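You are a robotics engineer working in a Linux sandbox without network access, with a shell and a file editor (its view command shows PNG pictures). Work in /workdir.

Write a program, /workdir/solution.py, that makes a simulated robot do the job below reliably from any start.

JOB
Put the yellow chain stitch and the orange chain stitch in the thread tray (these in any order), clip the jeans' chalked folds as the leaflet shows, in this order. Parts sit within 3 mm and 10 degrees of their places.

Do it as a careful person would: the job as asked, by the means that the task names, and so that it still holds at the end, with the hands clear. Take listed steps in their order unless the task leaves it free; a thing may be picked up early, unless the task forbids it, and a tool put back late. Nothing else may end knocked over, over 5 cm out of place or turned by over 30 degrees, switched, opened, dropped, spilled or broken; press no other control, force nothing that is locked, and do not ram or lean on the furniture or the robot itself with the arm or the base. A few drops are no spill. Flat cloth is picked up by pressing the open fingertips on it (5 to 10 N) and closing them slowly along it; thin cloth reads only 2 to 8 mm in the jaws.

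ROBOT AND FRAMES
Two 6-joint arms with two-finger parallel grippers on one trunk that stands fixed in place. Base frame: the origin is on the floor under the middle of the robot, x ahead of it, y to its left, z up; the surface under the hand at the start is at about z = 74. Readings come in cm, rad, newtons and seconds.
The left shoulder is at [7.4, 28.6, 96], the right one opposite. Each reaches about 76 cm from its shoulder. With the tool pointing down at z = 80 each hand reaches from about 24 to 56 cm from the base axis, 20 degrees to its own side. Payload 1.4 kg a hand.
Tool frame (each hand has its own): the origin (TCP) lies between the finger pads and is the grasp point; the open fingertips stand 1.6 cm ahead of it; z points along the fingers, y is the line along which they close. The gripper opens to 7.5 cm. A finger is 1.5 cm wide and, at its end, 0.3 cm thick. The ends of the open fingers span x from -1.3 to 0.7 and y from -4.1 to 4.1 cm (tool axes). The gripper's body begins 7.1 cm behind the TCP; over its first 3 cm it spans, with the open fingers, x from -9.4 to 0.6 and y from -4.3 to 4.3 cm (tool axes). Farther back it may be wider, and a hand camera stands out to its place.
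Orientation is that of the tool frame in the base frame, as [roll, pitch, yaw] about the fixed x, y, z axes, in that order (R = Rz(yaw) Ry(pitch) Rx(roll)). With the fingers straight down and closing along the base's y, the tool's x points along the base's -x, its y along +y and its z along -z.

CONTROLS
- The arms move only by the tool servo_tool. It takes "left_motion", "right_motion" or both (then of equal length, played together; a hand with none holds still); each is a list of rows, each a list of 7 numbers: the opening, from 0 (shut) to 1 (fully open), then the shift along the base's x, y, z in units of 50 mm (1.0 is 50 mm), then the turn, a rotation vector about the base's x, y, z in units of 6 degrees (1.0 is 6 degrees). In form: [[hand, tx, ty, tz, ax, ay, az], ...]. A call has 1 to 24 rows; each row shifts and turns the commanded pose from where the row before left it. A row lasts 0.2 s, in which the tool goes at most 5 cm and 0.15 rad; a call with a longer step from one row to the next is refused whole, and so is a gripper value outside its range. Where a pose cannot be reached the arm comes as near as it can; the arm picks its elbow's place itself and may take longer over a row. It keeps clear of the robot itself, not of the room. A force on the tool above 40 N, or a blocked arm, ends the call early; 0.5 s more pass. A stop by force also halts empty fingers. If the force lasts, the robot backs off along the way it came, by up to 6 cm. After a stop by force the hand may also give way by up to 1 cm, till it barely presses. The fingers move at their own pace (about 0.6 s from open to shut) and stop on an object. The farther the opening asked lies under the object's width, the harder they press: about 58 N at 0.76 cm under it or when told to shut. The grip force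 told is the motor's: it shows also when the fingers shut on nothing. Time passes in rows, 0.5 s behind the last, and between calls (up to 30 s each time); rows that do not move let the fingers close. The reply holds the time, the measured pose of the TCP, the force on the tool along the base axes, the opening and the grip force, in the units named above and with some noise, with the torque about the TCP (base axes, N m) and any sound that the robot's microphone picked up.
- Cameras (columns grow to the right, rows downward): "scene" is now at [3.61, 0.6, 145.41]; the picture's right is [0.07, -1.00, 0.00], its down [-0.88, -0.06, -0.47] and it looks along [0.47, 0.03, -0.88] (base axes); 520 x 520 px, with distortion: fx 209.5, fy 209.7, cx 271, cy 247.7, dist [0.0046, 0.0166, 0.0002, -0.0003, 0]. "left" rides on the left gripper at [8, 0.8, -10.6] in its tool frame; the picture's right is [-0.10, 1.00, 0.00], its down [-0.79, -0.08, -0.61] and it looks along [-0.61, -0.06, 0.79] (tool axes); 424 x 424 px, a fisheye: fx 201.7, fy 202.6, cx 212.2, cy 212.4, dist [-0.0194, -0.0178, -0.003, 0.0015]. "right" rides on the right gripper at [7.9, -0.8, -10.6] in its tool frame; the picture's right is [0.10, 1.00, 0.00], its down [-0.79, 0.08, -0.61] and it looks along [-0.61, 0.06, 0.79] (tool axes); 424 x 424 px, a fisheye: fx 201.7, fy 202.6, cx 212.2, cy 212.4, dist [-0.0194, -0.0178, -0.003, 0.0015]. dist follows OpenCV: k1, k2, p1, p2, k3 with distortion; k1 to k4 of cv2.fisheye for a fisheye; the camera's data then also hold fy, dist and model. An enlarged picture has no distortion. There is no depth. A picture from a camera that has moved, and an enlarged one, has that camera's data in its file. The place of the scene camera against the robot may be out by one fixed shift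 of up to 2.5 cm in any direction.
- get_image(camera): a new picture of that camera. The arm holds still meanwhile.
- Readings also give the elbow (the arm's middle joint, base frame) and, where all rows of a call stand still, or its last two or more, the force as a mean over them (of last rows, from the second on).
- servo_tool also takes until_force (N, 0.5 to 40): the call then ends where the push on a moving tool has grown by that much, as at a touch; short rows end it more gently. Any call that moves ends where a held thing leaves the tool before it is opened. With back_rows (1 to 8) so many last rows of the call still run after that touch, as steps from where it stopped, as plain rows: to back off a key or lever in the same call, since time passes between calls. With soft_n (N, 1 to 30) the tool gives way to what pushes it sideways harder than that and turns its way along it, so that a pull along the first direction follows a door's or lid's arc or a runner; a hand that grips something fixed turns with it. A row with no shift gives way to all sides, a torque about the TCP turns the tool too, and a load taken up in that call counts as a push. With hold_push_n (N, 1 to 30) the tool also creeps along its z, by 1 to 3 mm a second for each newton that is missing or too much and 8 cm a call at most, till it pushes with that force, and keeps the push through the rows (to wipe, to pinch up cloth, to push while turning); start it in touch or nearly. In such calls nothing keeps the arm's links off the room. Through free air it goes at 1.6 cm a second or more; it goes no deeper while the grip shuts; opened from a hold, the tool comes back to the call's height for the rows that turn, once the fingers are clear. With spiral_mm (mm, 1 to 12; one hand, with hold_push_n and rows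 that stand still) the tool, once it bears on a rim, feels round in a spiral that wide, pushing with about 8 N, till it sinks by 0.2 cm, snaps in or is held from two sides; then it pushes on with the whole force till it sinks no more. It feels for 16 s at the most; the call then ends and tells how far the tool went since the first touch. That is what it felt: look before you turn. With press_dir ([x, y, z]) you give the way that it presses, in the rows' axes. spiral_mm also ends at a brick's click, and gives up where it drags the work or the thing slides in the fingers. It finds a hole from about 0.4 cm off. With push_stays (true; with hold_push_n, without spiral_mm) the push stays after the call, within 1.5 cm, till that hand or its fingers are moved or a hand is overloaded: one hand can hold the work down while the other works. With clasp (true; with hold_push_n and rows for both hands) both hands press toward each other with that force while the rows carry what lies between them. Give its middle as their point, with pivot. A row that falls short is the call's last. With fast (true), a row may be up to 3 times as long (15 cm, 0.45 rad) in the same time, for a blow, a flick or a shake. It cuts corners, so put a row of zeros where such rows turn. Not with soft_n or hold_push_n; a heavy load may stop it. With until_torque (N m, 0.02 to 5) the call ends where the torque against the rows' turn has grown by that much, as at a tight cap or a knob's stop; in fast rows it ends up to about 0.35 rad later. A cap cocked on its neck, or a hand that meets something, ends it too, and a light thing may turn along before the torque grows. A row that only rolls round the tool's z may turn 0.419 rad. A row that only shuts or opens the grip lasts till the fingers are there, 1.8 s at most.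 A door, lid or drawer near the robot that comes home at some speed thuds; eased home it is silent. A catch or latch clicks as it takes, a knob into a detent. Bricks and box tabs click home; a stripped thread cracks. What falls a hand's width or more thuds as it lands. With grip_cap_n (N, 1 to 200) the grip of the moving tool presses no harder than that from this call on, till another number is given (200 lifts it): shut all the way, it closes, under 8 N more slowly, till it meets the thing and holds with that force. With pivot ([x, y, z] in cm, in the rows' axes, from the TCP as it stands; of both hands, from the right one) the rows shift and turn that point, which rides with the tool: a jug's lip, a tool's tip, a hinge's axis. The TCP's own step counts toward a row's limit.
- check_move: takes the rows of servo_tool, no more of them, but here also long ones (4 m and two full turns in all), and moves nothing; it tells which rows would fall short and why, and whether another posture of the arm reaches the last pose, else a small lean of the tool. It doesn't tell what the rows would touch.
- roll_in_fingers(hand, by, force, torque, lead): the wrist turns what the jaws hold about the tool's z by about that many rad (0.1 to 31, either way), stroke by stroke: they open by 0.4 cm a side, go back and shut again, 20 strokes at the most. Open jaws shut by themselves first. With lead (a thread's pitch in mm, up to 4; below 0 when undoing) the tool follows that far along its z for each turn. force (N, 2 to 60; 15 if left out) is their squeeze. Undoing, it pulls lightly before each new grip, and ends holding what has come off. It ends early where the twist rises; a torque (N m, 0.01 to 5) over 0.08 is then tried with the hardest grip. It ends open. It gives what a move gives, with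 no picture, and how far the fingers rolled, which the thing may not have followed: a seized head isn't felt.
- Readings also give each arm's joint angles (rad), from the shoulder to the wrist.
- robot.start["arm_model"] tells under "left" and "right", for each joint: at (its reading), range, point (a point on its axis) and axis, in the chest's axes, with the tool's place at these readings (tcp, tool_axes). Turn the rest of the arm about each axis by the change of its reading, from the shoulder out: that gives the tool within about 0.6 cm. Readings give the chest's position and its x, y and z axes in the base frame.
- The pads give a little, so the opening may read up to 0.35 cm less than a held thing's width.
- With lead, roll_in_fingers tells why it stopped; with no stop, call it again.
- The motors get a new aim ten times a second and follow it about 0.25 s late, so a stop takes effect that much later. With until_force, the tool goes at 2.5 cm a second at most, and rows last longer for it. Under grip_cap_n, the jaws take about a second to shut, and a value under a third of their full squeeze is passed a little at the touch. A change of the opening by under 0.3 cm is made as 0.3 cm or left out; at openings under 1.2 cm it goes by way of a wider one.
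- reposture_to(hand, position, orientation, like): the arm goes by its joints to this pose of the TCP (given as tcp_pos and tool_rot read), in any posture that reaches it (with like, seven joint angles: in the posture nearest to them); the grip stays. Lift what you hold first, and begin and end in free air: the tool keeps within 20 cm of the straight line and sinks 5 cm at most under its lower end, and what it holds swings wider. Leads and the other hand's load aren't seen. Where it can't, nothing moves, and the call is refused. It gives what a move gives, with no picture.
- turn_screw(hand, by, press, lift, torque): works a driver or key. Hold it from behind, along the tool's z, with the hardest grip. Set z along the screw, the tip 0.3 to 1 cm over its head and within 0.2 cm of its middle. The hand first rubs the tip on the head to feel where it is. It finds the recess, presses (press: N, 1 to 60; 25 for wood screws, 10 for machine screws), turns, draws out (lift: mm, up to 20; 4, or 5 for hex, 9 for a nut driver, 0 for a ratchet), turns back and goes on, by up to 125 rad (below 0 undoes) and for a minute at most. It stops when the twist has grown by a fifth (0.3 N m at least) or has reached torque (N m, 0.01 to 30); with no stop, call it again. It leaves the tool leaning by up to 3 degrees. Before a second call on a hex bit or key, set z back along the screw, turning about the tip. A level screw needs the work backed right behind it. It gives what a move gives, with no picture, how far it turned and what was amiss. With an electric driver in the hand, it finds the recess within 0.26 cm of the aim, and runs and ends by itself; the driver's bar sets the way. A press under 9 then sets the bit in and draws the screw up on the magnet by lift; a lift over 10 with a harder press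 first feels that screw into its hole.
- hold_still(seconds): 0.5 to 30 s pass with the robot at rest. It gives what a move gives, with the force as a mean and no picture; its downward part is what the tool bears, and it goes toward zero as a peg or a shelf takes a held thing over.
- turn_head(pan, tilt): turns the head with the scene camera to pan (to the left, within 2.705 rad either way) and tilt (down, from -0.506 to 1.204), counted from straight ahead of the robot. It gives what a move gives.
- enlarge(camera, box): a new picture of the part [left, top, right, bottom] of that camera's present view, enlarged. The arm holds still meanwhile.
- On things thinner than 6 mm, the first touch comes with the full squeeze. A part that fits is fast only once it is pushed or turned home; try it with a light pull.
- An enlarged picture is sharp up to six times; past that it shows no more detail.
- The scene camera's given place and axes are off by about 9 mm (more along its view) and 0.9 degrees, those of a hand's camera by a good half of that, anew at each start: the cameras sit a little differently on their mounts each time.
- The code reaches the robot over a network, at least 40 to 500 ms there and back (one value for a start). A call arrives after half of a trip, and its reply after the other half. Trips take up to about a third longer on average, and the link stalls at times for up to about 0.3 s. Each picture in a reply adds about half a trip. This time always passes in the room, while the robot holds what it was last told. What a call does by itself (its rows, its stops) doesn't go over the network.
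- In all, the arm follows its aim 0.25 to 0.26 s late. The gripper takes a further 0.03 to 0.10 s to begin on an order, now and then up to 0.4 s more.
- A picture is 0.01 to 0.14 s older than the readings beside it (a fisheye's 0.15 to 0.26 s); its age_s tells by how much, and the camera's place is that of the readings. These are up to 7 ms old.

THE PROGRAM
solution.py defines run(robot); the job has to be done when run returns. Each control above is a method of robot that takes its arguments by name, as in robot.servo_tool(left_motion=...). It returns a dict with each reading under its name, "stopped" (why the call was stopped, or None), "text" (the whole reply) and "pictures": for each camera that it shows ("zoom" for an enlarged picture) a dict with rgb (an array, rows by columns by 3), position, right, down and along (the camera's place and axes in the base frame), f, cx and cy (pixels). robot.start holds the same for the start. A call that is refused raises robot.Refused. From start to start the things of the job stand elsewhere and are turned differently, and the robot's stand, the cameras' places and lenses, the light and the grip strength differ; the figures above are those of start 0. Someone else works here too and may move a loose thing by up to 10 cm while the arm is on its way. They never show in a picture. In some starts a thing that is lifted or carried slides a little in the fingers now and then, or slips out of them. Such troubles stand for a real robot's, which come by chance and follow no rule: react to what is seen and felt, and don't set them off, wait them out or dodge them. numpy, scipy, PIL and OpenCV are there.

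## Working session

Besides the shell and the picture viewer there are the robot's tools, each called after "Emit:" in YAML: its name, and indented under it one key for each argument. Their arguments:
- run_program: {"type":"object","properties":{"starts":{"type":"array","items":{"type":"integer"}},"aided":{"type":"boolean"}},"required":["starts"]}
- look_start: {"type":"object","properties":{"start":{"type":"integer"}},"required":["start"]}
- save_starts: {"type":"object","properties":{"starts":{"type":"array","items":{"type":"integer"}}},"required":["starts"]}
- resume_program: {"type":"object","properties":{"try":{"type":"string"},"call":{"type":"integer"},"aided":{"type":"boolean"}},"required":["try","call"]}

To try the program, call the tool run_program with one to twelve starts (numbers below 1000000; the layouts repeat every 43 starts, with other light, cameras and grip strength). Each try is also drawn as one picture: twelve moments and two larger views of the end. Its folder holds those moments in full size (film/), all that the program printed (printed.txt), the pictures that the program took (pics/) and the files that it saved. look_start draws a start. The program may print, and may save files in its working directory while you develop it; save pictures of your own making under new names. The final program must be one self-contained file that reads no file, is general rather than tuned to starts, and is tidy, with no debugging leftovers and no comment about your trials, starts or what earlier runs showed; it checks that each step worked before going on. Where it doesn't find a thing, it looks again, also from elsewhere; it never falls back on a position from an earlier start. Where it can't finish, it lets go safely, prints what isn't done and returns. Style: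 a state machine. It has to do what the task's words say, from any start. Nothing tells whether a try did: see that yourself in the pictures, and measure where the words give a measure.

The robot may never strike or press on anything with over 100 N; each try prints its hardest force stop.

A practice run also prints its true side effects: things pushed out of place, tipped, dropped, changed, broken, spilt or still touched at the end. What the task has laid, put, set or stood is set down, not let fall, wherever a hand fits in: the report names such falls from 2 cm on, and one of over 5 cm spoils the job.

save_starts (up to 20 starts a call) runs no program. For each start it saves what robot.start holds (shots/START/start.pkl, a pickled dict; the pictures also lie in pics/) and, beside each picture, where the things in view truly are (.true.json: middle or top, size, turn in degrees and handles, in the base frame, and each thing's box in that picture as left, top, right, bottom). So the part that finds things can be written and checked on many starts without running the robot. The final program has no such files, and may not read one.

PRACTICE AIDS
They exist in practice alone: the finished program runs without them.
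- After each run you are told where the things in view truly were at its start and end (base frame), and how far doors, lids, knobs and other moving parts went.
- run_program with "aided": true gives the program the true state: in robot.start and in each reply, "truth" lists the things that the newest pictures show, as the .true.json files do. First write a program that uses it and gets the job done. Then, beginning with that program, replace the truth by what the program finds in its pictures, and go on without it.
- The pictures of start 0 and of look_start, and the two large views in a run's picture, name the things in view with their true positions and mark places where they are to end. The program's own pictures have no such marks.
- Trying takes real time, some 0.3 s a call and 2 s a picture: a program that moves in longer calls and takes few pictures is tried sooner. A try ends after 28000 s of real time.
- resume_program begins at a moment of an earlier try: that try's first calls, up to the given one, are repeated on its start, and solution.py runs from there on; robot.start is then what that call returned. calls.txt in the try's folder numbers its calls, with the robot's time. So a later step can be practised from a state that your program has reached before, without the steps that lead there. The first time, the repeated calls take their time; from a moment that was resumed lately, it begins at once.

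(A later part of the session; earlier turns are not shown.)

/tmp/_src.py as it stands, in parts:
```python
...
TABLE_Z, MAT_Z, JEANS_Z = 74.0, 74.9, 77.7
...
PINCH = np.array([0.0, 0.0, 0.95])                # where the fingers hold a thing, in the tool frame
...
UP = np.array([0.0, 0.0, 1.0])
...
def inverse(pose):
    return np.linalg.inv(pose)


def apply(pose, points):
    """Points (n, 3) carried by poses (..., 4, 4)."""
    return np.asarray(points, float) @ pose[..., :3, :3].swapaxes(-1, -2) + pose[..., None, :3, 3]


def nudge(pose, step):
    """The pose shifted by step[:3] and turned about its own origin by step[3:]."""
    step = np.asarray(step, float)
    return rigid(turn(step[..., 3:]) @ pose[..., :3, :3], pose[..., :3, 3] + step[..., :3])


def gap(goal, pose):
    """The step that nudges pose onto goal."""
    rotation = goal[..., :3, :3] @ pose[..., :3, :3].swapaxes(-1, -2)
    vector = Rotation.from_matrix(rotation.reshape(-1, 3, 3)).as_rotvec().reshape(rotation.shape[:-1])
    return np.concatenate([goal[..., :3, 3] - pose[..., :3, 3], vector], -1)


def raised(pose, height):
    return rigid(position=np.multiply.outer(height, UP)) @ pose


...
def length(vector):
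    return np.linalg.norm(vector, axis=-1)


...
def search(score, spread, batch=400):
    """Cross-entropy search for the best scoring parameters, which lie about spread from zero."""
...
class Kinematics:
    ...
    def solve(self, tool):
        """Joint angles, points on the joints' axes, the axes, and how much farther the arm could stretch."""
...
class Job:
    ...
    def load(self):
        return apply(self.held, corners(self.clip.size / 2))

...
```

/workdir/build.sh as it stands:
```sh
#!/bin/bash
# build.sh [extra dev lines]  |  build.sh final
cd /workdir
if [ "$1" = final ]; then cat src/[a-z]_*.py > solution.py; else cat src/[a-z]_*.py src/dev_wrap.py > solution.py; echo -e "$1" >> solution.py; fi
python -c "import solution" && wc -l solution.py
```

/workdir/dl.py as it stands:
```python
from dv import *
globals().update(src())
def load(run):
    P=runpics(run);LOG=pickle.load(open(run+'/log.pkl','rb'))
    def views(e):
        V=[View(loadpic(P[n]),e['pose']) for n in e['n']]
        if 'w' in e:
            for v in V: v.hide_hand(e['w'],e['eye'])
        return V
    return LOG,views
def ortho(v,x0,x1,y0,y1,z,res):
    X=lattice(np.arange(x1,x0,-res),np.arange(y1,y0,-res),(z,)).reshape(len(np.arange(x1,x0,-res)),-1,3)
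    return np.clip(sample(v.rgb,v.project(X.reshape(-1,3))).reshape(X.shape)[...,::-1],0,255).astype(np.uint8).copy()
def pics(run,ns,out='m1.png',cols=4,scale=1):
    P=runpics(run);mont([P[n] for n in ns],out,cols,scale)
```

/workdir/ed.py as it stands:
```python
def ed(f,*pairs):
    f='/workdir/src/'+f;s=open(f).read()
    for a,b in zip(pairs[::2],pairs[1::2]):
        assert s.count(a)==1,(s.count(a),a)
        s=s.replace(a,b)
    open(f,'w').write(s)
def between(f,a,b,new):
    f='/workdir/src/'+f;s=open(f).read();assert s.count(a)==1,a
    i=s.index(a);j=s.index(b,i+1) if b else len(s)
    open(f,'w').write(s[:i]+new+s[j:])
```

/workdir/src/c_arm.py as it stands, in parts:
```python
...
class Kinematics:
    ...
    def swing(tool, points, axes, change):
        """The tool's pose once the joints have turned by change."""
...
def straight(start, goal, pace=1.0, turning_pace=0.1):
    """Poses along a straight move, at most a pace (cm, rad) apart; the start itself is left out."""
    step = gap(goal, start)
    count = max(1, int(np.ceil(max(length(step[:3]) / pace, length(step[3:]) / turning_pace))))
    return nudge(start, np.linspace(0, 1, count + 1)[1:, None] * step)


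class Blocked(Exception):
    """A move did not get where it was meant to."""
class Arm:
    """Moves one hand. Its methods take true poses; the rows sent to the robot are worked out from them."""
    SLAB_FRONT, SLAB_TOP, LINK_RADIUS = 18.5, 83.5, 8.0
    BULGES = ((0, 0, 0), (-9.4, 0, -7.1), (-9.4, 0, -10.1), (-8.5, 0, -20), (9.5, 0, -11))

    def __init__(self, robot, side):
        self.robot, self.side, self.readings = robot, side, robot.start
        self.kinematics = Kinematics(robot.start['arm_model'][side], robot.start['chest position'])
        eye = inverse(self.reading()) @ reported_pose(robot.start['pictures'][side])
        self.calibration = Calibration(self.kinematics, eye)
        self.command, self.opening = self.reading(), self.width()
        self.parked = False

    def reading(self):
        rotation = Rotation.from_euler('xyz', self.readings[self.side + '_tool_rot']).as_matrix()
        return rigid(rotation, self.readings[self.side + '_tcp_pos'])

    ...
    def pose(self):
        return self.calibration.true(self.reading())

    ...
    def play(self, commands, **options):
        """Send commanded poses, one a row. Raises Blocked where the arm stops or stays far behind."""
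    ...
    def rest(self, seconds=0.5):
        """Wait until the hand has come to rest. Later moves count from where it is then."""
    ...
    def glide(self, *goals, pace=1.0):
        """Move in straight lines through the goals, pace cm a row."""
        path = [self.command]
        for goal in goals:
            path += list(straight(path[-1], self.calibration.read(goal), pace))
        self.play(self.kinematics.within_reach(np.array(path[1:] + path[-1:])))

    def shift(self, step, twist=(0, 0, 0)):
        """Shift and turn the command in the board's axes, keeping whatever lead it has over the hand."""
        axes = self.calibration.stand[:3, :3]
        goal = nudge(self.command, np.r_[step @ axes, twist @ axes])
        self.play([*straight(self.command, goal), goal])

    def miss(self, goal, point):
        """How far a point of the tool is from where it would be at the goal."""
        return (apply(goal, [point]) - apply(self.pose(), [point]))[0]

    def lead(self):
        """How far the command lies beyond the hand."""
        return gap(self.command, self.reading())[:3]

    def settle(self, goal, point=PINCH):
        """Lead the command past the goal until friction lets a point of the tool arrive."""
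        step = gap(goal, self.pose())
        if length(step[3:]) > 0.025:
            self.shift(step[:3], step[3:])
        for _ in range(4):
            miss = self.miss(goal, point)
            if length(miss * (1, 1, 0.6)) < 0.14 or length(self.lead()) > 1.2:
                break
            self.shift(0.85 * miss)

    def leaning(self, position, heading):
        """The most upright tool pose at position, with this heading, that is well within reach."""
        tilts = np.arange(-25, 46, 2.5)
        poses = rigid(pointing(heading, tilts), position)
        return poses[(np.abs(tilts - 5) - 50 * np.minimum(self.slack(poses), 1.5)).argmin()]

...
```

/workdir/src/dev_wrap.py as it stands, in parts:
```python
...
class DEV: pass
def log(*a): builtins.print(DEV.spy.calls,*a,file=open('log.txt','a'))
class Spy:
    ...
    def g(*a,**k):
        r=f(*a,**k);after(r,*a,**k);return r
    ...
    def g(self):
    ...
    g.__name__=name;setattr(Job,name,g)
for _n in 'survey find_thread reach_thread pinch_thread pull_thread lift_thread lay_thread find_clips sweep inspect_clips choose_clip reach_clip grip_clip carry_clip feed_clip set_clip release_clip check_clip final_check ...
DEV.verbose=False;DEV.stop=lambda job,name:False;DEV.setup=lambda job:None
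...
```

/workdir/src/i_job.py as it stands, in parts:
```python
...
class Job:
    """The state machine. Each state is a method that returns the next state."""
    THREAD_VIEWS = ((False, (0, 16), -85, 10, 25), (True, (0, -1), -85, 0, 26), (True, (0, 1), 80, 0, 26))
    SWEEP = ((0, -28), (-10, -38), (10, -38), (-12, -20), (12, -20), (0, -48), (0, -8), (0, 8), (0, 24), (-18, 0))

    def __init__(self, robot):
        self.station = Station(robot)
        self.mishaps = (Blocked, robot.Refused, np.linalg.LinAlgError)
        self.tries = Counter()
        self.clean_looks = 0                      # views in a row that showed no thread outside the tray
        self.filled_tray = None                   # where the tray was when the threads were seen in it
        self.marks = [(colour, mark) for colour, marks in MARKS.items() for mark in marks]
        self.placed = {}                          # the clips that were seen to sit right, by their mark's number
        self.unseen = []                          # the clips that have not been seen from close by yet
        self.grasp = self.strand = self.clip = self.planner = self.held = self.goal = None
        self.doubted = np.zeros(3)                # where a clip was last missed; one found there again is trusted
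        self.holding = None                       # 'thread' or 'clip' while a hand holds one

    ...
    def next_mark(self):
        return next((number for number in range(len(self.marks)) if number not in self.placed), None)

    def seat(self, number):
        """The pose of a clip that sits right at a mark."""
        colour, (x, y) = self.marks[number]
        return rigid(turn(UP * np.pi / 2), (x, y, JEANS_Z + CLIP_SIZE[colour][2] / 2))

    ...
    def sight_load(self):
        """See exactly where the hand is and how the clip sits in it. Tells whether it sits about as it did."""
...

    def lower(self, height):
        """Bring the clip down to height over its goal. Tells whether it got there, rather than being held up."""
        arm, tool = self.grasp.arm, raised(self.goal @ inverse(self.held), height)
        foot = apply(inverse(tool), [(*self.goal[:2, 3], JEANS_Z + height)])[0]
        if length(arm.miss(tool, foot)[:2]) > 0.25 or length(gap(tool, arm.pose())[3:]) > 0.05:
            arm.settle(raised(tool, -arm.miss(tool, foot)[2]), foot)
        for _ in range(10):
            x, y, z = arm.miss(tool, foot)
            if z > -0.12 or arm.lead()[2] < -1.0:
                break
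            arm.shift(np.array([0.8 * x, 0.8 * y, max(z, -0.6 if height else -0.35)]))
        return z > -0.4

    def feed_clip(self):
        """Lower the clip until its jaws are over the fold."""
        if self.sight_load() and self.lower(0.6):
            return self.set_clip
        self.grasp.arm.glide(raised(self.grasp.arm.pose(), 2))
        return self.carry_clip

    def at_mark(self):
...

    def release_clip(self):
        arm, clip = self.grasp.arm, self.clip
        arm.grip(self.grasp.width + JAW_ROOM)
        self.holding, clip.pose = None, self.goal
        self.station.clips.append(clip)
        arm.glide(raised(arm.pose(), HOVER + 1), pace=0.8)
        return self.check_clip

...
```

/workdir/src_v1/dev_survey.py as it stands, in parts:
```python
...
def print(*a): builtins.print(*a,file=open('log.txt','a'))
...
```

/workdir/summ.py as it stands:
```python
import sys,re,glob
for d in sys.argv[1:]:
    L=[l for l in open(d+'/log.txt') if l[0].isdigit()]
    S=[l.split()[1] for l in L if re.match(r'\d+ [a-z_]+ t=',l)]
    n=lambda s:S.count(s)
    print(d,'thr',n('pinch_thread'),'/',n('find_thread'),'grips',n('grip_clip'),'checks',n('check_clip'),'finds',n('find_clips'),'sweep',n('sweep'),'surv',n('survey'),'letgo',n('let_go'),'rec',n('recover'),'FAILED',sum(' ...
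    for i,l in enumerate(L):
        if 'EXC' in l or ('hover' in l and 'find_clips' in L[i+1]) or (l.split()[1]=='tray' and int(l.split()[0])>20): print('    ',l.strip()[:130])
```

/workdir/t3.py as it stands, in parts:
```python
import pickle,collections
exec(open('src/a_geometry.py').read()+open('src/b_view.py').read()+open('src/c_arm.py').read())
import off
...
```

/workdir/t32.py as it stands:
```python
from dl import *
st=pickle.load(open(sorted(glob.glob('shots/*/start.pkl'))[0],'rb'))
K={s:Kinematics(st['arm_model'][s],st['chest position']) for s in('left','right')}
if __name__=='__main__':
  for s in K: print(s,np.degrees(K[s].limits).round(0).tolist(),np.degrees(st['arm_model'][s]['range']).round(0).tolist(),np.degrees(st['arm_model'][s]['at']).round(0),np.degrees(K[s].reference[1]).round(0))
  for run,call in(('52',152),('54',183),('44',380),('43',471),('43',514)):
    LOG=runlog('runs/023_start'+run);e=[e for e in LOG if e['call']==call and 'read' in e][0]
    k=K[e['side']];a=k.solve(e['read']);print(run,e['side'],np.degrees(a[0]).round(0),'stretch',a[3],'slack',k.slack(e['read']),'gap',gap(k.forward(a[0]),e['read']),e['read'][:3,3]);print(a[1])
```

```bash
cd /workdir && cat > t36.py <<'E'
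from t32 import *
import itertools
np.set_printoptions(precision=2,suppress=True,linewidth=220,formatter={'float':lambda x:'%5.2f'%x})
P=[]
for r in glob.glob('runs/025*'):
    M=pickle.load(open(r+'/moves.pkl','rb'))
    P+=[(m['side'],m['read']) for m in M if m['state'] in('set_clip','reach_clip') and m['n']==0]
for side,read in P[::3]:
    q,pts,ax,_=K[side].solve(read)
    L=np.cross(ax,apply(read,[(0,0,3)])-pts).T
    out=read[:3,3]-K[side].base;out[2]=0;out/=length(out)
    s='%s q%s '%(side[0],np.degrees(q[1:4]).round(0))
    for name,sol in [('IK',lambda e:np.linalg.solve(np.vstack([L,ax.T]),np.r_[e,0,0,0]))]+[(w,lambda e,w=w:(lambda E:E*(np.linalg.pinv(L*E)@e))(np.array([.5,w,.7,1,1,0]))) for w in(.12,.25)]:
        s+='| %s '%name
        for e in(out*.3,UP*.3):
            dq=sol(e)
            worst=max(length(e-L@(dq*np.array(m))) for m in itertools.product((0,1),repeat=6))/.3
            s+='%s w%.1f '%(np.degrees(dq[1:4]),worst)
    print(s)
E
python t36.py
```

```text
l q[63.00 29.00 71.00] | IK [ 1.34 -2.60  1.25] w6.2 [-0.05 -0.58  0.63] w1.5 | 0.12 [ 0.02  0.08 -0.76] w1.2 [-0.05 -0.55  0.60] w1.5 | 0.25 [ 0.07 -0.00 -0.70] w1.1 [-0.14 -0.37  0.47] w1.4 
l q[26.00 102.00 13.00] | IK [ 0.52 -0.83  0.30] w2.5 [-0.41 -0.21  0.62] w1.7 | 0.12 [ 0.14  0.36 -1.41] w2.3 [-0.19 -0.82  1.47] w3.0 | 0.25 [ 0.27 -0.01 -0.88] w1.5 [-0.36 -0.31  0.74] w1.9 
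l q[40.00 63.00 63.00] | IK [ 0.71 -1.19  0.48] w3.0 [-0.16 -0.42  0.59] w1.5 | 0.12 [ 0.02  0.06 -0.72] w1.1 [-0.05 -0.62  0.78] w1.7 | 0.25 [ 0.07 -0.02 -0.64] w1.1 [-0.16 -0.42  0.59] w1.5 
r q[62.00 34.00 52.00] | IK [ 1.14 -2.19  1.04] w5.7 [-0.12 -0.45  0.57] w1.6 | 0.12 [ 0.04  0.18 -0.92] w1.5 [-0.05 -0.52  0.59] w1.6 | 0.25 [ 0.11  0.04 -0.82] w1.3 [-0.15 -0.34  0.45] w1.4 
l q[61.00 36.00 51.00] | IK [ 1.10 -2.12  1.02] w5.6 [-0.13 -0.44  0.57] w1.6 | 0.12 [ 0.04  0.22 -0.96] w1.5 [-0.06 -0.60  0.70] w1.8 | 0.25 [ 0.11  0.06 -0.82] w1.3 [-0.16 -0.37  0.51] w1.5 
l q[42.00 75.00 25.00] | IK [ 0.60 -1.07  0.47] w3.1 [-0.31 -0.22  0.53] w1.6 | 0.12 [ 0.09  0.31 -1.24] w2.0 [-0.11 -0.71  1.12] w2.4 | 0.25 [ 0.20  0.02 -0.88] w1.4 [-0.26 -0.33  0.66] w1.8 
r q[19.00 112.00 26.00] | IK [ 0.52 -0.75  0.18] w2.2 [-0.45 -0.24  0.70] w1.7 | 0.12 [ 0.05  0.15 -0.99] w1.6 [-0.10 -0.70  1.24] w2.5 | 0.25 [ 0.15 -0.00 -0.80] w1.3 [-0.28 -0.41  0.88] w1.9 
r q[37.00 75.00 53.00] | IK [ 0.62 -1.05  0.43] w2.8 [-0.26 -0.30  0.56] w1.4 | 0.12 [ 0.02  0.06 -0.73] w1.2 [-0.06 -0.66  0.94] w1.9 | 0.25 [ 0.07 -0.03 -0.64] w1.1 [-0.19 -0.43  0.70] w1.6 
r q[13.00 111.00 43.00] | IK [ 0.58 -0.74  0.16] w2.0 [-0.39 -0.32  0.71] w1.6 | 0.12 [ 0.02  0.03 -0.69] w1.1 [-0.06 -0.78  1.21] w2.2 | 0.25 [ 0.06 -0.02 -0.63] w1.1 [-0.20 -0.58  1.00] w1.9 
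r q[29.00 90.00 57.00] | IK [ 0.57 -0.90  0.33] w2.4 [-0.31 -0.29  0.60] w1.4 | 0.12 [ 0.01 -0.03 -0.59] w1.0 [-0.05 -0.67  1.01] w1.9 | 0.25 [ 0.04 -0.08 -0.54] w1.0 [-0.18 -0.48  0.81] w1.6 
r q[39.00 76.00 52.00] | IK [ 0.61 -1.05  0.44] w2.8 [-0.28 -0.26  0.55] w1.4 | 0.12 [ 0.02  0.04 -0.71] w1.1 [-0.06 -0.66  0.97] w1.9 | 0.25 [ 0.07 -0.04 -0.62] w1.1 [-0.19 -0.43  0.72] w1.6 
r q[45.00 64.00 59.00] | IK [ 0.68 -1.21  0.53] w3.2 [-0.24 -0.30  0.53] w1.4 | 0.12 [ 0.02  0.04 -0.70] w1.1 [-0.06 -0.64  0.87] w1.8 | 0.25 [ 0.06 -0.04 -0.62] w1.1 [-0.18 -0.41  0.65] w1.5 
l q[26.00 89.00 64.00] | IK [ 0.59 -0.89  0.30] w2.2 [-0.28 -0.34  0.61] w1.3 | 0.12 [ 0.01 -0.08 -0.52] w1.0 [-0.05 -0.65  0.93] w1.7 | 0.25 [ 0.02 -0.11 -0.49] w1.0 [-0.16 -0.50  0.78] w1.5 
r q[40.00 76.00 69.00] | IK [ 0.60 -1.05  0.44] w2.5 [-0.29 -0.25  0.54] w1.2 | 0.12 [ 0.00 -0.15 -0.44] w1.0 [-0.04 -0.59  0.87] w1.5 | 0.25 [ 0.01 -0.16 -0.43] w1.0 [-0.15 -0.44  0.72] w1.3 
```

```bash
cd /workdir && python - <<'E'
from ed import *
between('c_arm.py',"    def shift(self, step, twist","    def miss(self",'''    def shift(self, step, point=PINCH):
        """Shift a point of the tool by a small step, keeping whatever lead the command has over the hand.

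        Sideways, the joints near the hand do most of it: the shoulder would stick and throw the hand off.
        """
        _, points, axes, _ = self.kinematics.solve(self.command)
        levers = np.cross(axes, apply(self.command, [point]) - points).T * self.EASE
        change = self.EASE * (np.linalg.pinv(levers) @ (step * (1, 1, 0) @ self.calibration.stand[:3, :3]))
        goal = raised(self.kinematics.swing(self.command, points, axes, change), step[2])
        self.play([*straight(self.command, goal), goal])

''')
between('c_arm.py',"    def settle(self","    def leaning(self",'''    def strains(self):
        """Whether the command leads the hand by more than the joints' friction explains."""
        return length(self.lead()[:2]) > 0.8 or abs(self.lead()[2]) > 1.0

    def settle(self, goal, point=PINCH):
        """Lead the command past the goal until friction lets a point of the tool arrive."""
        step = gap(self.calibration.read(goal), self.reading())
        if length(step[3:]) > 0.03:
            self.play([nudge(self.command, step)] * 2)
        for _ in range(5):
            miss = self.miss(goal, point)
            if length(miss * (1, 1, 0.6)) < 0.14 or self.strains():
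                break
            self.shift(np.clip(0.85 * miss, -0.5, 0.5), point)

''')
ed('c_arm.py',"""(9.5, 0, -11))

    def __init__""","""(9.5, 0, -11))
    EASE = np.array([0.5, 0.25, 0.7, 1.0, 1.0, 0.0])                   # how readily each joint makes a small turn

    def __init__""")
between('i_job.py',"    def lower(self","    def release_clip",'''    def aim(self, height):
        """The tool's pose with the clip at height over its goal, and the clip's foot in the tool frame."""
        tool = raised(self.goal @ inverse(self.held), height)
        return tool, apply(inverse(tool), [(*self.goal[:2, 3], JEANS_Z + height)])[0]

    def lower(self, height, steer):
        """Bring the clip down to height over its goal, holding it on course in x and y as far as steer says.

        Tells whether it got there, rather than being held up.
        """
        arm, (tool, foot) = self.grasp.arm, self.aim(height)
        for _ in range(14):
            miss = arm.miss(tool, foot)
            if miss[2] > -0.12 or arm.strains():
                break
            sideways = miss[:2] * steer
            arm.shift(np.r_[np.clip(0.8 * sideways, -0.3, 0.3), max(miss[2], -0.45) * (length(sideways) < 0.16)], foot)
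        return miss[2] > -0.4

    def back_off(self):
        self.grasp.arm.glide(raised(self.grasp.arm.pose(), 2))
        return self.carry_clip

    def feed_clip(self):
        """Lower the clip until its jaws are over the fold."""
        arm = self.grasp.arm
        if not self.sight_load():
            return self.carry_clip
        tool, foot = self.aim(self.FED)
        arm.settle(raised(tool, -arm.miss(tool, foot)[2]), foot)
        return self.set_clip if self.lower(self.FED, (1, 0.6)) else self.back_off

    def at_mark(self):
        return length(self.goal[:3, 3] - self.seat(self.next_mark())[:3, 3]) < 0.5

    def set_clip(self):
        """Make sure that the jaws have not missed the fold, and set the clip down. At a mark it is pressed home."""
        arm = self.grasp.arm
        if not self.sight_load() or self.at_mark() and abs(arm.miss(*self.aim(0))[0]) > 0.4:
            return self.back_off
        self.lower(0, (0, 1))
        for _ in range(4 if self.at_mark() else 1):
            if arm.lead()[2] > -0.8:
                arm.shift(-UP * (0.9 if self.at_mark() else 0.3))
        arm.shift(-0.7 * arm.lead()[2] * UP)
        return self.release_clip

''')
ed('i_job.py',"""            self.grasp.arm.glide(raised(self.grasp.arm.pose(), 2))
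            return self.carry_clip
        if self.holding == 'thread'""","""            return self.back_off
        if self.holding == 'thread'""",
"""(0, 24), (-18, 0))
""","""(0, 24), (-18, 0))
    FED = 0.6                                     # height over its seat at which a clip's jaws straddle the fold
""","np.linalg.LinAlgError)","ValueError)")
ed('dev_wrap.py',"carry_clip feed_clip","carry_clip back_off feed_clip")
E
python -c "import numpy as np;print(np.linalg.LinAlgError.__mro__, np.__version__)"
cat > /tmp/x.py <<'E'
DEV.stop=lambda j,n:j.tries['get the threads into the tray']>14 or DEV.spy.calls>1000
DEV.verbose=True
E
./build.sh "$(cat /tmp/x.py)"
```

```text
(<class 'numpy.linalg.LinAlgError'>, <class 'ValueError'>, <class 'Exception'>, <class 'BaseException'>, <class 'object'>) 2.3.5
1826 solution.py
```

```bash
cd /workdir && python - <<'E'
from ed import *
ed('c_arm.py',"abs(self.lead()[2]) > 1.0","not -1.0 < self.lead()[2] < 1.4")
ed('i_job.py',"""        if not self.sight_load():
            return self.carry_clip
        tool, foot""","""        if not self.sight_load():
            return self.back_off
        tool, foot""")
E
cat > /tmp/x.py <<'E'
DEV.stop=lambda j,n:j.tries['get the threads into the tray']>14 or DEV.spy.calls>1200
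DEV.verbose=True
import os
def setup(job):
    log('cwd',os.getcwd())
DEV.setup=setup
E
cat > /tmp/drop.py <<'E'
DEV.stop=lambda j,n:j.tries['get the threads into the tray']>14 or DEV.spy.calls>1300
DEV.verbose=True
def setup(job):
    rng=np.random.default_rng(int(abs(sum(DEV.spy.start['left_tcp_pos'])+sum(DEV.spy.start['right_tcp_pos']))*1000))
    DEV.drops=set(rng.choice(np.arange(1,11),3,replace=False));DEV.carries=0;DEV.rng=rng;log('drops',DEV.drops)
DEV.setup=setup
_play=Arm.play
def play(arm,c,**k):
    j=DEV.job
    if DEV.state=='carry_clip' and j.grasp and arm is j.grasp.arm and len(c)>8 and j.holding=='clip' and arm.opening==0:
        DEV.carries+=1
        if DEV.carries in DEV.drops:
            n=int(len(c)*DEV.rng.uniform(.3,.95));_play(arm,list(c[:n])+[c[n-1]])
            log('  DROP at',(arm.pose()@j.held)[:3,3],j.clip.colour)
            arm.opening=j.grasp.width+1.0;_play(arm,[arm.command]*3);arm.opening=0;_play(arm,[arm.command]*4);arm.rest()
            raise Blocked('injected')
    return _play(arm,c,**k)
Arm.play=play
E
./build.sh "$(cat /tmp/x.py)"
```

```text
1830 solution.py
```

Emit:
run_program:
  starts: [12,55,98,56,57,58,59,60]
  aided: true

```text
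start 12: the program ran to its end; ended at 871 s after 571 calls; force stops 0; side effects: none; picture: runs/026_start12/film.png
truly, at the start (base frame, cm): tray top [50.5, 41.0, 75.3], turned 0.0 degrees; red fold clip middle [40.5, -14.0, 77.2], turned 0.0 degrees; red fold clip middle [45.5, -14.0, 77.2], turned 0.0 degrees; red fold clip middle [50.5, -14.0, 77.2], turned 0.0 degrees; red fold clip middle [55.5, -14.0, 77.2], turned 0.0 degrees; red fold clip middle [60.5, -14.0, 77.2], turned 0.0 degrees; green dart clip middle [47.0, -17.0, 76.7], turned 53.0 degrees; green dart clip middle [43.6, -31.9, 75.8], turned 52.0 degrees; green dart clip middle [36.8, -23.5, 76.7], turned -34.0 degrees; green dart clip middle [40.8, -18.0, 76.7], turned 29.0 degrees; jeans on the padded form middle [50.5, 9.5, 77.2], turned -90.0 degrees; unpicking board middle [50.5, 11.0, 75.0], turned -90.0 degrees
truly, at the end (base frame, cm): yellow chain stitch middle [50.2, 41.7, 75.4]; tray top [50.5, 41.0, 75.3], turned 0.0 degrees; orange chain stitch middle [51.1, 42.9, 75.4]; red fold clip middle [50.6, 23.1, 80.0], turned -90.0 degrees; red fold clip middle [50.5, 18.9, 80.0], turned 90.0 degrees; red fold clip middle [50.6, 14.5, 80.0], turned 90.0 degrees; red fold clip middle [50.5, 10.4, 80.0], turned -90.0 degrees; red fold clip middle [50.5, 6.3, 80.0], turned 90.0 degrees; green dart clip middle [58.4, 18.3, 79.5], turned 90.0 degrees; green dart clip middle [42.8, 18.5, 79.5], turned 90.0 degrees; green dart clip middle [42.7, 23.2, 79.5], turned -89.0 degrees; green dart clip middle [58.3, 23.3, 79.5], turned 90.0 degrees; thread tray middle [50.5, 41.0, 76.0], turned 0.0 degrees

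start 55: the program ran to its end; ended at 906 s after 546 calls; force stops 0; side effects: none; picture: runs/026_start55/film.png
truly, at the start (base frame, cm): tray top [50.5, 41.0, 75.3], turned 0.0 degrees; red fold clip middle [40.5, -14.0, 77.2], turned 0.0 degrees; red fold clip middle [45.5, -14.0, 77.2], turned 0.0 degrees; red fold clip middle [50.5, -14.0, 77.2], turned 0.0 degrees; red fold clip middle [55.5, -14.0, 77.2], turned 0.0 degrees; red fold clip middle [60.5, -14.0, 77.2], turned 0.0 degrees; green dart clip middle [47.0, -17.0, 76.7], turned 53.0 degrees; green dart clip middle [43.6, -31.9, 75.8], turned 52.0 degrees; green dart clip middle [36.8, -23.5, 76.7], turned -34.0 degrees; green dart clip middle [40.8, -18.0, 76.7], turned 29.0 degrees; jeans on the padded form middle [50.5, 9.5, 77.2], turned -90.0 degrees; unpicking board middle [50.5, 11.0, 75.0], turned -90.0 degrees; thread tray middle [50.5, 41.0, 76.0], turned 0.0 degrees
truly, at the end (base frame, cm): yellow chain stitch middle [49.8, 43.0, 75.4]; tray top [50.5, 41.0, 75.3], turned 0.0 degrees; orange chain stitch middle [47.9, 38.8, 75.4]; red fold clip middle [50.5, 23.1, 80.0], turned -90.0 degrees; red fold clip middle [50.5, 18.8, 80.0], turned 89.0 degrees; red fold clip middle [50.5, 14.6, 80.0], turned 90.0 degrees; red fold clip middle [50.5, 10.4, 80.0], turned -90.0 degrees; red fold clip middle [50.5, 6.3, 80.0], turned 90.0 degrees; green dart clip middle [58.3, 18.4, 79.5], turned 90.0 degrees; green dart clip middle [42.8, 18.5, 79.5], turned 90.0 degrees; green dart clip middle [42.7, 23.2, 79.5], turned -90.0 degrees; green dart clip middle [58.4, 23.3, 79.5], turned 90.0 degrees; thread tray middle [50.5, 41.0, 76.0], turned 0.0 degrees

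start 98: the program ran to its end; ended at 774 s after 561 calls; force stops 0; side effects: none; picture: runs/026_start98/film.png
truly, at the start (base frame, cm): tray top [50.5, 41.0, 75.3], turned 0.0 degrees; red fold clip middle [40.5, -14.0, 77.2], turned 0.0 degrees; red fold clip middle [45.5, -14.0, 77.2], turned 0.0 degrees; red fold clip middle [50.5, -14.0, 77.2], turned 0.0 degrees; red fold clip middle [55.5, -14.0, 77.2], turned 0.0 degrees; red fold clip middle [60.5, -14.0, 77.2], turned 0.0 degrees; green dart clip middle [47.0, -17.0, 76.7], turned 53.0 degrees; green dart clip middle [43.6, -31.9, 75.8], turned 52.0 degrees; green dart clip middle [36.8, -23.5, 76.7], turned -33.0 degrees; green dart clip middle [40.8, -18.0, 76.7], turned 29.0 degrees; jeans on the padded form middle [50.5, 9.5, 77.2], turned -90.0 degrees; unpicking board middle [50.5, 11.0, 75.0], turned -90.0 degrees; thread tray middle [50.5, 41.0, 76.0], turned 0.0 degrees
truly, at the end (base frame, cm): yellow chain stitch middle [49.2, 43.2, 75.4]; tray top [50.5, 41.0, 75.3], turned 0.0 degrees; orange chain stitch middle [49.8, 40.6, 75.4]; red fold clip middle [50.5, 23.0, 80.0], turned -90.0 degrees; red fold clip middle [50.5, 18.9, 80.0], turned 89.0 degrees; red fold clip middle [50.6, 14.6, 80.0], turned 90.0 degrees; red fold clip middle [50.5, 10.5, 80.0], turned -90.0 degrees; red fold clip middle [50.6, 6.3, 80.0], turned 90.0 degrees; green dart clip middle [58.3, 18.4, 79.5], turned 91.0 degrees; green dart clip middle [42.7, 18.4, 79.5], turned 90.0 degrees; green dart clip middle [42.8, 23.1, 79.5], turned -90.0 degrees; green dart clip middle [58.3, 23.3, 79.5], turned 90.0 degrees; thread tray middle [50.5, 41.0, 76.0], turned 0.0 degrees

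start 56: the program ran to its end; ended at 1059 s after 623 calls; force stops 0; side effects: none; picture: runs/026_start56/film.png
truly, at the start (base frame, cm): tray top [50.5, 31.0, 75.3], turned 0.0 degrees; red fold clip middle [40.5, -24.0, 77.2], turned 0.0 degrees; red fold clip middle [45.5, -24.0, 77.2], turned 0.0 degrees; red fold clip middle [50.5, -24.0, 77.2], turned 0.0 degrees; red fold clip middle [55.5, -24.0, 77.2], turned 0.0 degrees; red fold clip middle [60.5, -24.0, 77.2], turned 0.0 degrees; green dart clip middle [37.0, -29.9, 76.7], turned -32.0 degrees; green dart clip middle [40.2, -35.7, 76.7], turned -90.0 degrees; green dart clip middle [43.4, -41.6, 75.8], turned -135.0 degrees; green dart clip middle [47.5, -40.5, 75.8], turned 111.0 degrees; jeans on the padded form middle [50.5, -0.5, 77.2], turned -90.0 degrees; unpicking board middle [50.5, 1.0, 75.0], turned -90.0 degrees; thread tray middle [50.5, 31.0, 76.0], turned 0.0 degrees
truly, at the end (base frame, cm): yellow chain stitch middle [48.3, 28.8, 75.4]; tray top [50.5, 31.0, 75.3], turned 0.0 degrees; orange chain stitch middle [50.8, 32.4, 75.4]; red fold clip middle [50.5, 4.7, 80.0], turned 90.0 degrees; red fold clip middle [50.5, 13.0, 80.0], turned -90.0 degrees; red fold clip middle [50.5, 9.0, 80.0], turned -90.0 degrees; red fold clip middle [50.5, 0.5, 80.0], turned 90.0 degrees; red fold clip middle [50.5, -3.7, 80.0], turned 90.0 degrees; green dart clip middle [42.7, 13.2, 79.5], turned 90.0 degrees; green dart clip middle [42.8, 8.4, 79.5], turned 90.0 degrees; green dart clip middle [58.3, 13.3, 79.5], turned -90.0 degrees; green dart clip middle [58.3, 8.4, 79.5], turned -89.0 degrees; thread tray middle [50.5, 31.0, 76.0], turned 0.0 degrees

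start 57: the program ran to its end; ended at 1098 s after 729 calls; force stops 0; side effects: none; picture: runs/026_start57/film.png
truly, at the start (base frame, cm): tray top [50.5, 31.0, 75.3], turned 0.0 degrees; red fold clip middle [40.5, -24.0, 77.2], turned 0.0 degrees; red fold clip middle [45.5, -24.0, 77.2], turned 0.0 degrees; red fold clip middle [50.5, -24.0, 77.2], turned 0.0 degrees; red fold clip middle [55.5, -24.0, 77.2], turned 0.0 degrees; red fold clip middle [60.5, -24.0, 77.2], turned 0.0 degrees; green dart clip middle [63.9, -38.9, 75.8], turned -152.0 degrees; green dart clip middle [52.2, -41.5, 75.8], turned -54.0 degrees; green dart clip middle [37.8, -33.0, 76.7], turned -103.0 degrees; green dart clip middle [57.8, -41.5, 75.8], turned -143.0 degrees; jeans on the padded form middle [50.5, -0.5, 77.2], turned -90.0 degrees; unpicking board middle [50.5, 1.0, 75.0], turned -90.0 degrees; thread tray middle [50.5, 31.0, 76.0], turned 0.0 degrees
truly, at the end (base frame, cm): yellow chain stitch middle [50.2, 32.7, 75.4]; tray top [50.5, 31.0, 75.3], turned 0.0 degrees; orange chain stitch middle [51.4, 31.2, 75.4]; red fold clip middle [50.5, 8.8, 80.0], turned -90.0 degrees; red fold clip middle [50.5, 13.0, 80.0], turned -90.0 degrees; red fold clip middle [50.5, 4.7, 80.0], turned 90.0 degrees; red fold clip middle [50.5, 0.5, 80.0], turned 90.0 degrees; red fold clip middle [50.5, -3.8, 80.0], turned 90.0 degrees; green dart clip middle [42.7, 8.2, 79.5], turned -90.0 degrees; green dart clip middle [58.3, 8.4, 79.5], turned 90.0 degrees; green dart clip middle [58.3, 13.3, 79.5], turned -90.0 degrees; green dart clip middle [42.7, 13.1, 79.5], turned -90.0 degrees; thread tray middle [50.5, 31.0, 76.0], turned 0.0 degrees

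start 58: the program ran to its end; ended at 1026 s after 589 calls; force stops 0; side effects: none; picture: runs/026_start58/film.png
truly, at the start (base frame, cm): tray top [45.5, 26.0, 75.3], turned 0.0 degrees; red fold clip middle [35.5, -29.0, 77.2], turned 0.0 degrees; red fold clip middle [40.5, -29.0, 77.2], turned 0.0 degrees; red fold clip middle [45.5, -29.0, 77.2], turned 0.0 degrees; red fold clip middle [50.5, -29.0, 77.2], turned 0.0 degrees; red fold clip middle [55.5, -29.0, 77.2], turned 0.0 degrees; green dart clip middle [56.2, -39.9, 76.7], turned 52.0 degrees; green dart clip middle [35.0, -46.0, 75.8], turned 179.0 degrees; green dart clip middle [53.3, -40.9, 76.7], turned -79.0 degrees; green dart clip middle [40.4, -46.1, 75.8], turned 38.0 degrees; jeans on the padded form middle [45.5, -5.5, 77.2], turned -90.0 degrees; unpicking board middle [45.5, -4.0, 75.0], turned -90.0 degrees; thread tray middle [45.5, 26.0, 76.0], turned 0.0 degrees
truly, at the end (base frame, cm): yellow chain stitch middle [46.5, 27.5, 75.4]; tray top [45.5, 26.0, 75.3], turned 0.0 degrees; orange chain stitch middle [40.2, 25.2, 75.4]; red fold clip middle [45.5, -8.7, 80.0], turned 90.0 degrees; red fold clip middle [45.5, -0.3, 80.0], turned 90.0 degrees; red fold clip middle [45.5, 3.9, 80.0], turned 90.0 degrees; red fold clip middle [45.5, 8.1, 80.0], turned 90.0 degrees; red fold clip middle [45.5, -4.5, 80.0], turned 90.0 degrees; green dart clip middle [37.7, 3.4, 79.5], turned 90.0 degrees; green dart clip middle [37.7, 8.2, 79.5], turned -90.0 degrees; green dart clip middle [53.3, 3.5, 79.5], turned -90.0 degrees; green dart clip middle [53.3, 8.2, 79.5], turned 90.0 degrees; thread tray middle [45.5, 26.0, 76.0], turned 0.0 degrees

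start 59: the program ran to its end; ended at 1038 s after 614 calls; force stops 0; side effects: none; picture: runs/026_start59/film.png
truly, at the start (base frame, cm): yellow chain stitch middle [44.1, 16.1, 77.5]; tray top [45.5, 41.0, 75.3], turned 0.0 degrees; red fold clip middle [35.5, -14.0, 77.2], turned 0.0 degrees; red fold clip middle [40.5, -14.0, 77.2], turned 0.0 degrees; red fold clip middle [45.5, -14.0, 77.2], turned 0.0 degrees; red fold clip middle [50.5, -14.0, 77.2], turned 0.0 degrees; red fold clip middle [55.5, -14.0, 77.2], turned 0.0 degrees; green dart clip middle [36.6, -28.0, 74.6], turned 115.0 degrees; green dart clip middle [37.3, -20.0, 76.7], turned -70.0 degrees; green dart clip middle [56.0, -24.6, 76.7], turned 142.0 degrees; green dart clip middle [32.4, -18.0, 76.7], turned 10.0 degrees; jeans on the padded form middle [45.5, 9.5, 77.2], turned -90.0 degrees; unpicking board middle [45.5, 11.0, 75.0], turned -90.0 degrees; thread tray middle [45.5, 41.0, 76.0], turned 0.0 degrees
truly, at the end (base frame, cm): yellow chain stitch middle [44.6, 41.8, 75.4]; tray top [45.5, 41.0, 75.3], turned 0.0 degrees; orange chain stitch middle [45.9, 41.8, 75.4]; red fold clip middle [45.5, 23.0, 80.0], turned -90.0 degrees; red fold clip middle [45.5, 18.9, 80.0], turned -90.0 degrees; red fold clip middle [45.5, 6.2, 80.0], turned 90.0 degrees; red fold clip middle [45.5, 14.6, 80.0], turned 90.0 degrees; red fold clip middle [45.5, 10.3, 80.0], turned 90.0 degrees; green dart clip middle [37.8, 18.4, 79.5], turned 90.0 degrees; green dart clip middle [53.3, 18.3, 79.5], turned -90.0 degrees; green dart clip middle [37.7, 23.2, 79.5], turned -90.0 degrees; green dart clip middle [53.3, 23.3, 79.5], turned 91.0 degrees; thread tray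 middle [45.5, 41.0, 76.0], turned 0.0 degrees; jeans on the padded form middle [45.5, 9.5, 77.2], turned -90.0 degrees; unpicking board middle [45.5, 11.0, 75.0], turned -90.0 degrees

start 60: the program ran to its end; ended at 824 s after 525 calls; force stops 0; side effects: none; picture: runs/026_start60/film.png
truly, at the start (base frame, cm): yellow chain stitch middle [34.1, -3.9, 77.5]; tray top [35.5, 21.0, 75.3], turned 0.0 degrees; red fold clip middle [25.5, -34.0, 77.2], turned 0.0 degrees; red fold clip middle [30.5, -34.0, 77.2], turned 0.0 degrees; red fold clip middle [35.5, -34.0, 77.2], turned 0.0 degrees; red fold clip middle [40.5, -34.0, 77.2], turned 0.0 degrees; red fold clip middle [45.5, -34.0, 77.2], turned 0.0 degrees; green dart clip middle [46.8, -47.3, 75.8], turned 110.0 degrees; green dart clip middle [38.5, -53.0, 75.8], turned -173.0 degrees; green dart clip middle [22.9, -45.9, 76.7], turned -57.0 degrees; green dart clip middle [19.8, -41.1, 76.7], turned 53.0 degrees; jeans on the padded form middle [35.5, -10.5, 77.2], turned -90.0 degrees; unpicking board middle [35.5, -9.0, 75.0], turned -90.0 degrees; thread tray middle [35.5, 21.0, 76.0], turned 0.0 degrees; taking-in leaflet middle [67.6, -2.1, 87.3], turned -101.0 degrees
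truly, at the end (base frame, cm): yellow chain stitch middle [35.6, 22.0, 75.4]; tray top [35.5, 21.0, 75.3], turned 0.0 degrees; orange chain stitch middle [34.4, 21.0, 75.4]; red fold clip middle [35.5, -13.8, 80.0], turned 90.0 degrees; red fold clip middle [35.5, -9.5, 80.0], turned 90.0 degrees; red fold clip middle [35.5, -5.3, 80.0], turned 90.0 degrees; red fold clip middle [35.5, -1.0, 80.0], turned 90.0 degrees; red fold clip middle [35.5, 3.2, 80.0], turned 90.0 degrees; green dart clip middle [43.3, 3.3, 79.5], turned -91.0 degrees; green dart clip middle [43.3, -1.6, 79.5], turned -90.0 degrees; green dart clip middle [27.7, 3.1, 79.5], turned 90.0 degrees; green dart clip middle [27.7, -1.6, 79.5], turned 91.0 degrees; thread tray middle [35.5, 21.0, 76.0], turned 0.0 degrees; small blue jeans middle [59.9, 43.4, 77.0], its own corners (two of the hem, then the upper outer ends) [[59.2, 44.5, 74.2], [51.5, 43.7, 74.6], [49.6, 38.0, 75.6], [59.3, 49.3, 80.1]], the middle of its top edge [60.2, 42.2, 77.6], 22% lying open; jeans on the padded form middle [35.5, -10.5, 77.2], turned -90.0 degrees; unpicking board middle [35.5, -9.0, 75.0], turned -90.0 degrees
```

```bash
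cd /workdir && python summ.py runs/026_start*; grep -c back_off runs/026*/log.txt; cat > t37.py <<'E'
import sys,re,numpy as np
marks=[(0,12-4.21*k) for k in range(5)]+[(x,y) for x in(7.8,-7.8) for y in(12.2,7.3)]
num=lambda s:np.array(s.split(),float)
E=[]
for d in sys.argv[1:]:
    L=open(d+'/log.txt').read().split('\n');g=None
    for i,l in enumerate(L):
        if ' grip ' in l and '->' in l: g=l
        if ' held ' in l: h=l
        if 'set_clip' in l: s=int(l.split()[0])
        if 'feed_clip' in l: f=int(l.split()[0])
        if 'release_clip' in l: r=int(l.split()[0])
        if 'CHECK' in l:
            p=num(re.search(r'\[(.*?)\]',l).group(1));m=min(marks,key=lambda m:np.hypot(*(p[:2]-m)))
            if np.hypot(*(p[:2]-m))<1:
                hp=num(re.findall(r'\[(.*?)\]',h)[2])
                E.append((p[0]-m[0],p[1]-m[1],hp[0]-m[0],hp[1]-m[1],s-f-4,r-s-4))
                if abs(p[1]-m[1])>.14 or abs(hp[0]-m[0])>.2: print(d,l.split()[0],m,np.round(E[-1],2),g.split('->')[1])
E=np.array(E);print(len(E),'mean',E.mean(0).round(3),'sd',E.std(0).round(3),'max',abs(E).max(0))
E
python t37.py runs/026_start*;python t37.py runs/024_start1[3-7] runs/024_start[45]* | tail -1
```

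```text
runs/026_start12 thr 2 / 5 grips 11 checks 10 finds 2 sweep 0 surv 1 letgo 1 rec 1 FAILED 1 trays 2 571 END t=869 cpu 90
     105   tray [ 0.82 29.73 -0.38]
     241   EXC Blocked('stopped in row 5 (right hand): the held thing left the tool; the commanded pose is now the measured one')
runs/026_start55 thr 2 / 5 grips 10 checks 10 finds 1 sweep 0 surv 1 letgo 0 rec 0 FAILED 0 trays 1 546 END t=902 cpu 76
runs/026_start56 thr 2 / 5 grips 13 checks 13 finds 1 sweep 0 surv 1 letgo 0 rec 0 FAILED 0 trays 1 623 END t=1055 cpu 109
runs/026_start57 thr 2 / 5 grips 15 checks 15 finds 1 sweep 0 surv 1 letgo 0 rec 0 FAILED 0 trays 1 729 END t=1096 cpu 131
runs/026_start58 thr 2 / 5 grips 12 checks 12 finds 1 sweep 0 surv 1 letgo 0 rec 0 FAILED 2 trays 1 589 END t=1021 cpu 74
runs/026_start59 thr 2 / 5 grips 12 checks 12 finds 1 sweep 0 surv 1 letgo 0 rec 0 FAILED 2 trays 1 614 END t=1034 cpu 74
runs/026_start60 thr 2 / 5 grips 10 checks 10 finds 1 sweep 0 surv 1 letgo 0 rec 0 FAILED 1 trays 1 525 END t=821 cpu 57
runs/026_start98 thr 2 / 5 grips 11 checks 11 finds 1 sweep 0 surv 1 letgo 0 rec 0 FAILED 0 trays 1 561 END t=773 cpu 75
runs/026_start12/log.txt:0
runs/026_start55/log.txt:0
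runs/026_start56/log.txt:0
runs/026_start57/log.txt:0
runs/026_start58/log.txt:0
runs/026_start59/log.txt:0
runs/026_start60/log.txt:0
runs/026_start98/log.txt:0
runs/026_start56 551 (-7.8, 12.2) [ 0.07  0.15 -0.04  0.    4.    4.  ]  2.47 [-7.87 11.51 80.85] h90 t31
runs/026_start57 612 (-7.8, 12.2) [ 0.06  0.18 -0.02  0.06  9.    5.  ]  2.47 [-7.83 11.68 80.71] h91 t37
runs/026_start57 690 (-7.8, 7.3) [ 0.05  0.18 -0.03  0.04  6.    5.  ]  2.45 [-7.76  6.72 80.69] h90 t36
runs/026_start58 181 (0, 12.0) [ 0.02  0.17 -0.02  0.01  8.    4.  ]  2.46 [ 0.04 11.67 81.86] h90 t30
runs/026_start58 477 (7.8, 7.3) [ 0.05  0.14 -0.08  0.06  4.    4.  ]  2.73 [ 7.28  7.3  80.73] h1 t37
runs/026_start58 513 (-7.8, 12.2) [ 0.07  0.17 -0.02  0.06  4.    5.  ]  2.46 [-7.85 11.84 80.35] h90 t17
runs/026_start59 303 (0, -0.629999999999999) [0.05 0.16 0.02 0.06 8.   4.  ]  2.47 [-0.14 -1.17 81.36] h90 t30
runs/026_start60 181 (0, 12.0) [ 0.05  0.14 -0.05  0.    9.    4.  ]  2.44 [-0.05 11.73 81.66] h90 t19
runs/026_start60 450 (-7.8, 12.2) [ 0.07  0.15 -0.01  0.12  6.    4.  ]  2.44 [-7.86 12.13 80.93] h90 t6
runs/026_start98 488 (-7.8, 12.2) [ 0.1   0.18  0.03 -0.04  4.    4.  ]  2.46 [-7.7  12.94 80.91] h-90 t36
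80 mean [ 0.046  0.061 -0.015  0.026  6.5    4.425] sd [0.037 0.063 0.035 0.054 2.179 0.648] max [ 0.14  0.18  0.14  0.18 13.    6.  ]
91 mean [ 0.041  0.059 -0.024  0.017  4.56   4.736] sd [0.038 0.068 0.042 0.059 1.894 1.118] max [ 0.12  0.23  0.19  0.15 10.   12.  ]
```

```bash
cd /workdir && cat > t38.py <<'E'
import sys,re,numpy as np,collections
marks=[(0,12-4.21*k) for k in range(5)]+[(x,y) for x in(7.8,-7.8) for y in(12.2,7.3)]
num=lambda s:np.array(s.split(),float)
E=collections.defaultdict(list);T=collections.defaultdict(list)
for d in sys.argv[1:]:
    L=open(d+'/log.txt').read().split('\n');g=None
    for i,l in enumerate(L):
        if ' grip ' in l and '->' in l: g=l
        if ' grasp ' in l: side=l.split()[2]
        if ' held ' in l and '!!' not in l and 'EXC' not in l: h=l;S=[]
        if ' shift ' in l and 'h' in dir(): S.append([num(x) for x in re.findall(r'\[(.*?)\]',l)[:3]])
        if 'CHECK' in l:
            p,t=(num(x) for x in re.findall(r'\[(.*?)\]',l));m=min(marks,key=lambda m:np.hypot(*(p[:2]-m)))
            if np.hypot(*(p[:2]-m))<1:
                hp,ht=(num(x) for x in re.findall(r'\[(.*?)\]',h)[2:4])
                hd=round(int(re.search(r' h(-?\d+)',g).group(1))/90)*90
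                k=[j for j,s in enumerate(S) if s[0][2]<-.85][0];gp=num(re.search(r'\[(.*?)\]',g).group(1))
                E[side,hd].append((hp[1]-m[1],ht[1]-m[1],S[k-1][1][1]-S[0][1][1],S[-2][1][1]-S[k-1][1][1],gp[1]-S[-2][1][1],p[1]-m[1],t[1]-m[1]))
                T[m].append((p[1]-m[1],t[1]-p[1],t[0]-p[0]))
print('fed, fedTRUE, lower, press, release, check, TRUE')
for k,e in sorted(E.items()): print(k,len(e),np.mean(e,0).round(2),np.std(e,0).round(2))
for k,e in sorted(T.items()): print(k,len(e),np.mean(e,0).round(2),np.std(e,0).round(2))
E
python t38.py runs/026_start* runs/025*
```

```text
fed, fedTRUE, lower, press, release, check, TRUE
('left', -90) 29 [-0.01 -0.01  0.01 -0.03  0.02  0.01 -0.  ] [0.06 0.06 0.05 0.04 0.04 0.06 0.07]
('left', 0) 17 [ 0.06  0.08 -0.01 -0.01  0.01  0.06  0.08] [0.03 0.04 0.04 0.05 0.05 0.04 0.04]
('left', 90) 1 [ 0.02  0.    0.    0.   -0.05 -0.02  0.  ] [0. 0. 0. 0. 0. 0. 0.]
('right', 0) 6 [ 0.04  0.04 -0.01  0.    0.01  0.12  0.12] [0.04 0.06 0.09 0.03 0.08 0.02 0.07]
('right', 90) 46 [ 0.04  0.09 -0.02  0.07 -0.05  0.1   0.12] [0.05 0.06 0.05 0.05 0.07 0.06 0.07]
(-7.8, 7.3) 11 [ 0.07  0.04 -0.01] [0.08 0.03 0.05]
(-7.8, 12.2) 16 [ 0.06 -0.01 -0.03] [0.11 0.04 0.04]
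(0, -4.84) 10 [ 0.07  0.01 -0.04] [0.03 0.04 0.04]
(0, -0.629999999999999) 11 [ 0.09  0.01 -0.06] [0.05 0.05 0.03]
(0, 3.58) 10 [ 0.05  0.01 -0.06] [0.05 0.03 0.04]
(0, 7.79) 10 [ 0.07  0.05 -0.05] [0.05 0.03 0.03]
(0, 12.0) 11 [ 0.06 -0.01 -0.02] [0.05 0.03 0.03]
(7.8, 7.3) 10 [ 0.05  0.02 -0.01] [0.05 0.03 0.03]
(7.8, 12.2) 10 [0.06 0.02 0.01] [0.04 0.02 0.04]
```

```bash
cd /workdir && ./build.sh "$(cat /tmp/drop.py)"
```

```text
1842 solution.py
```

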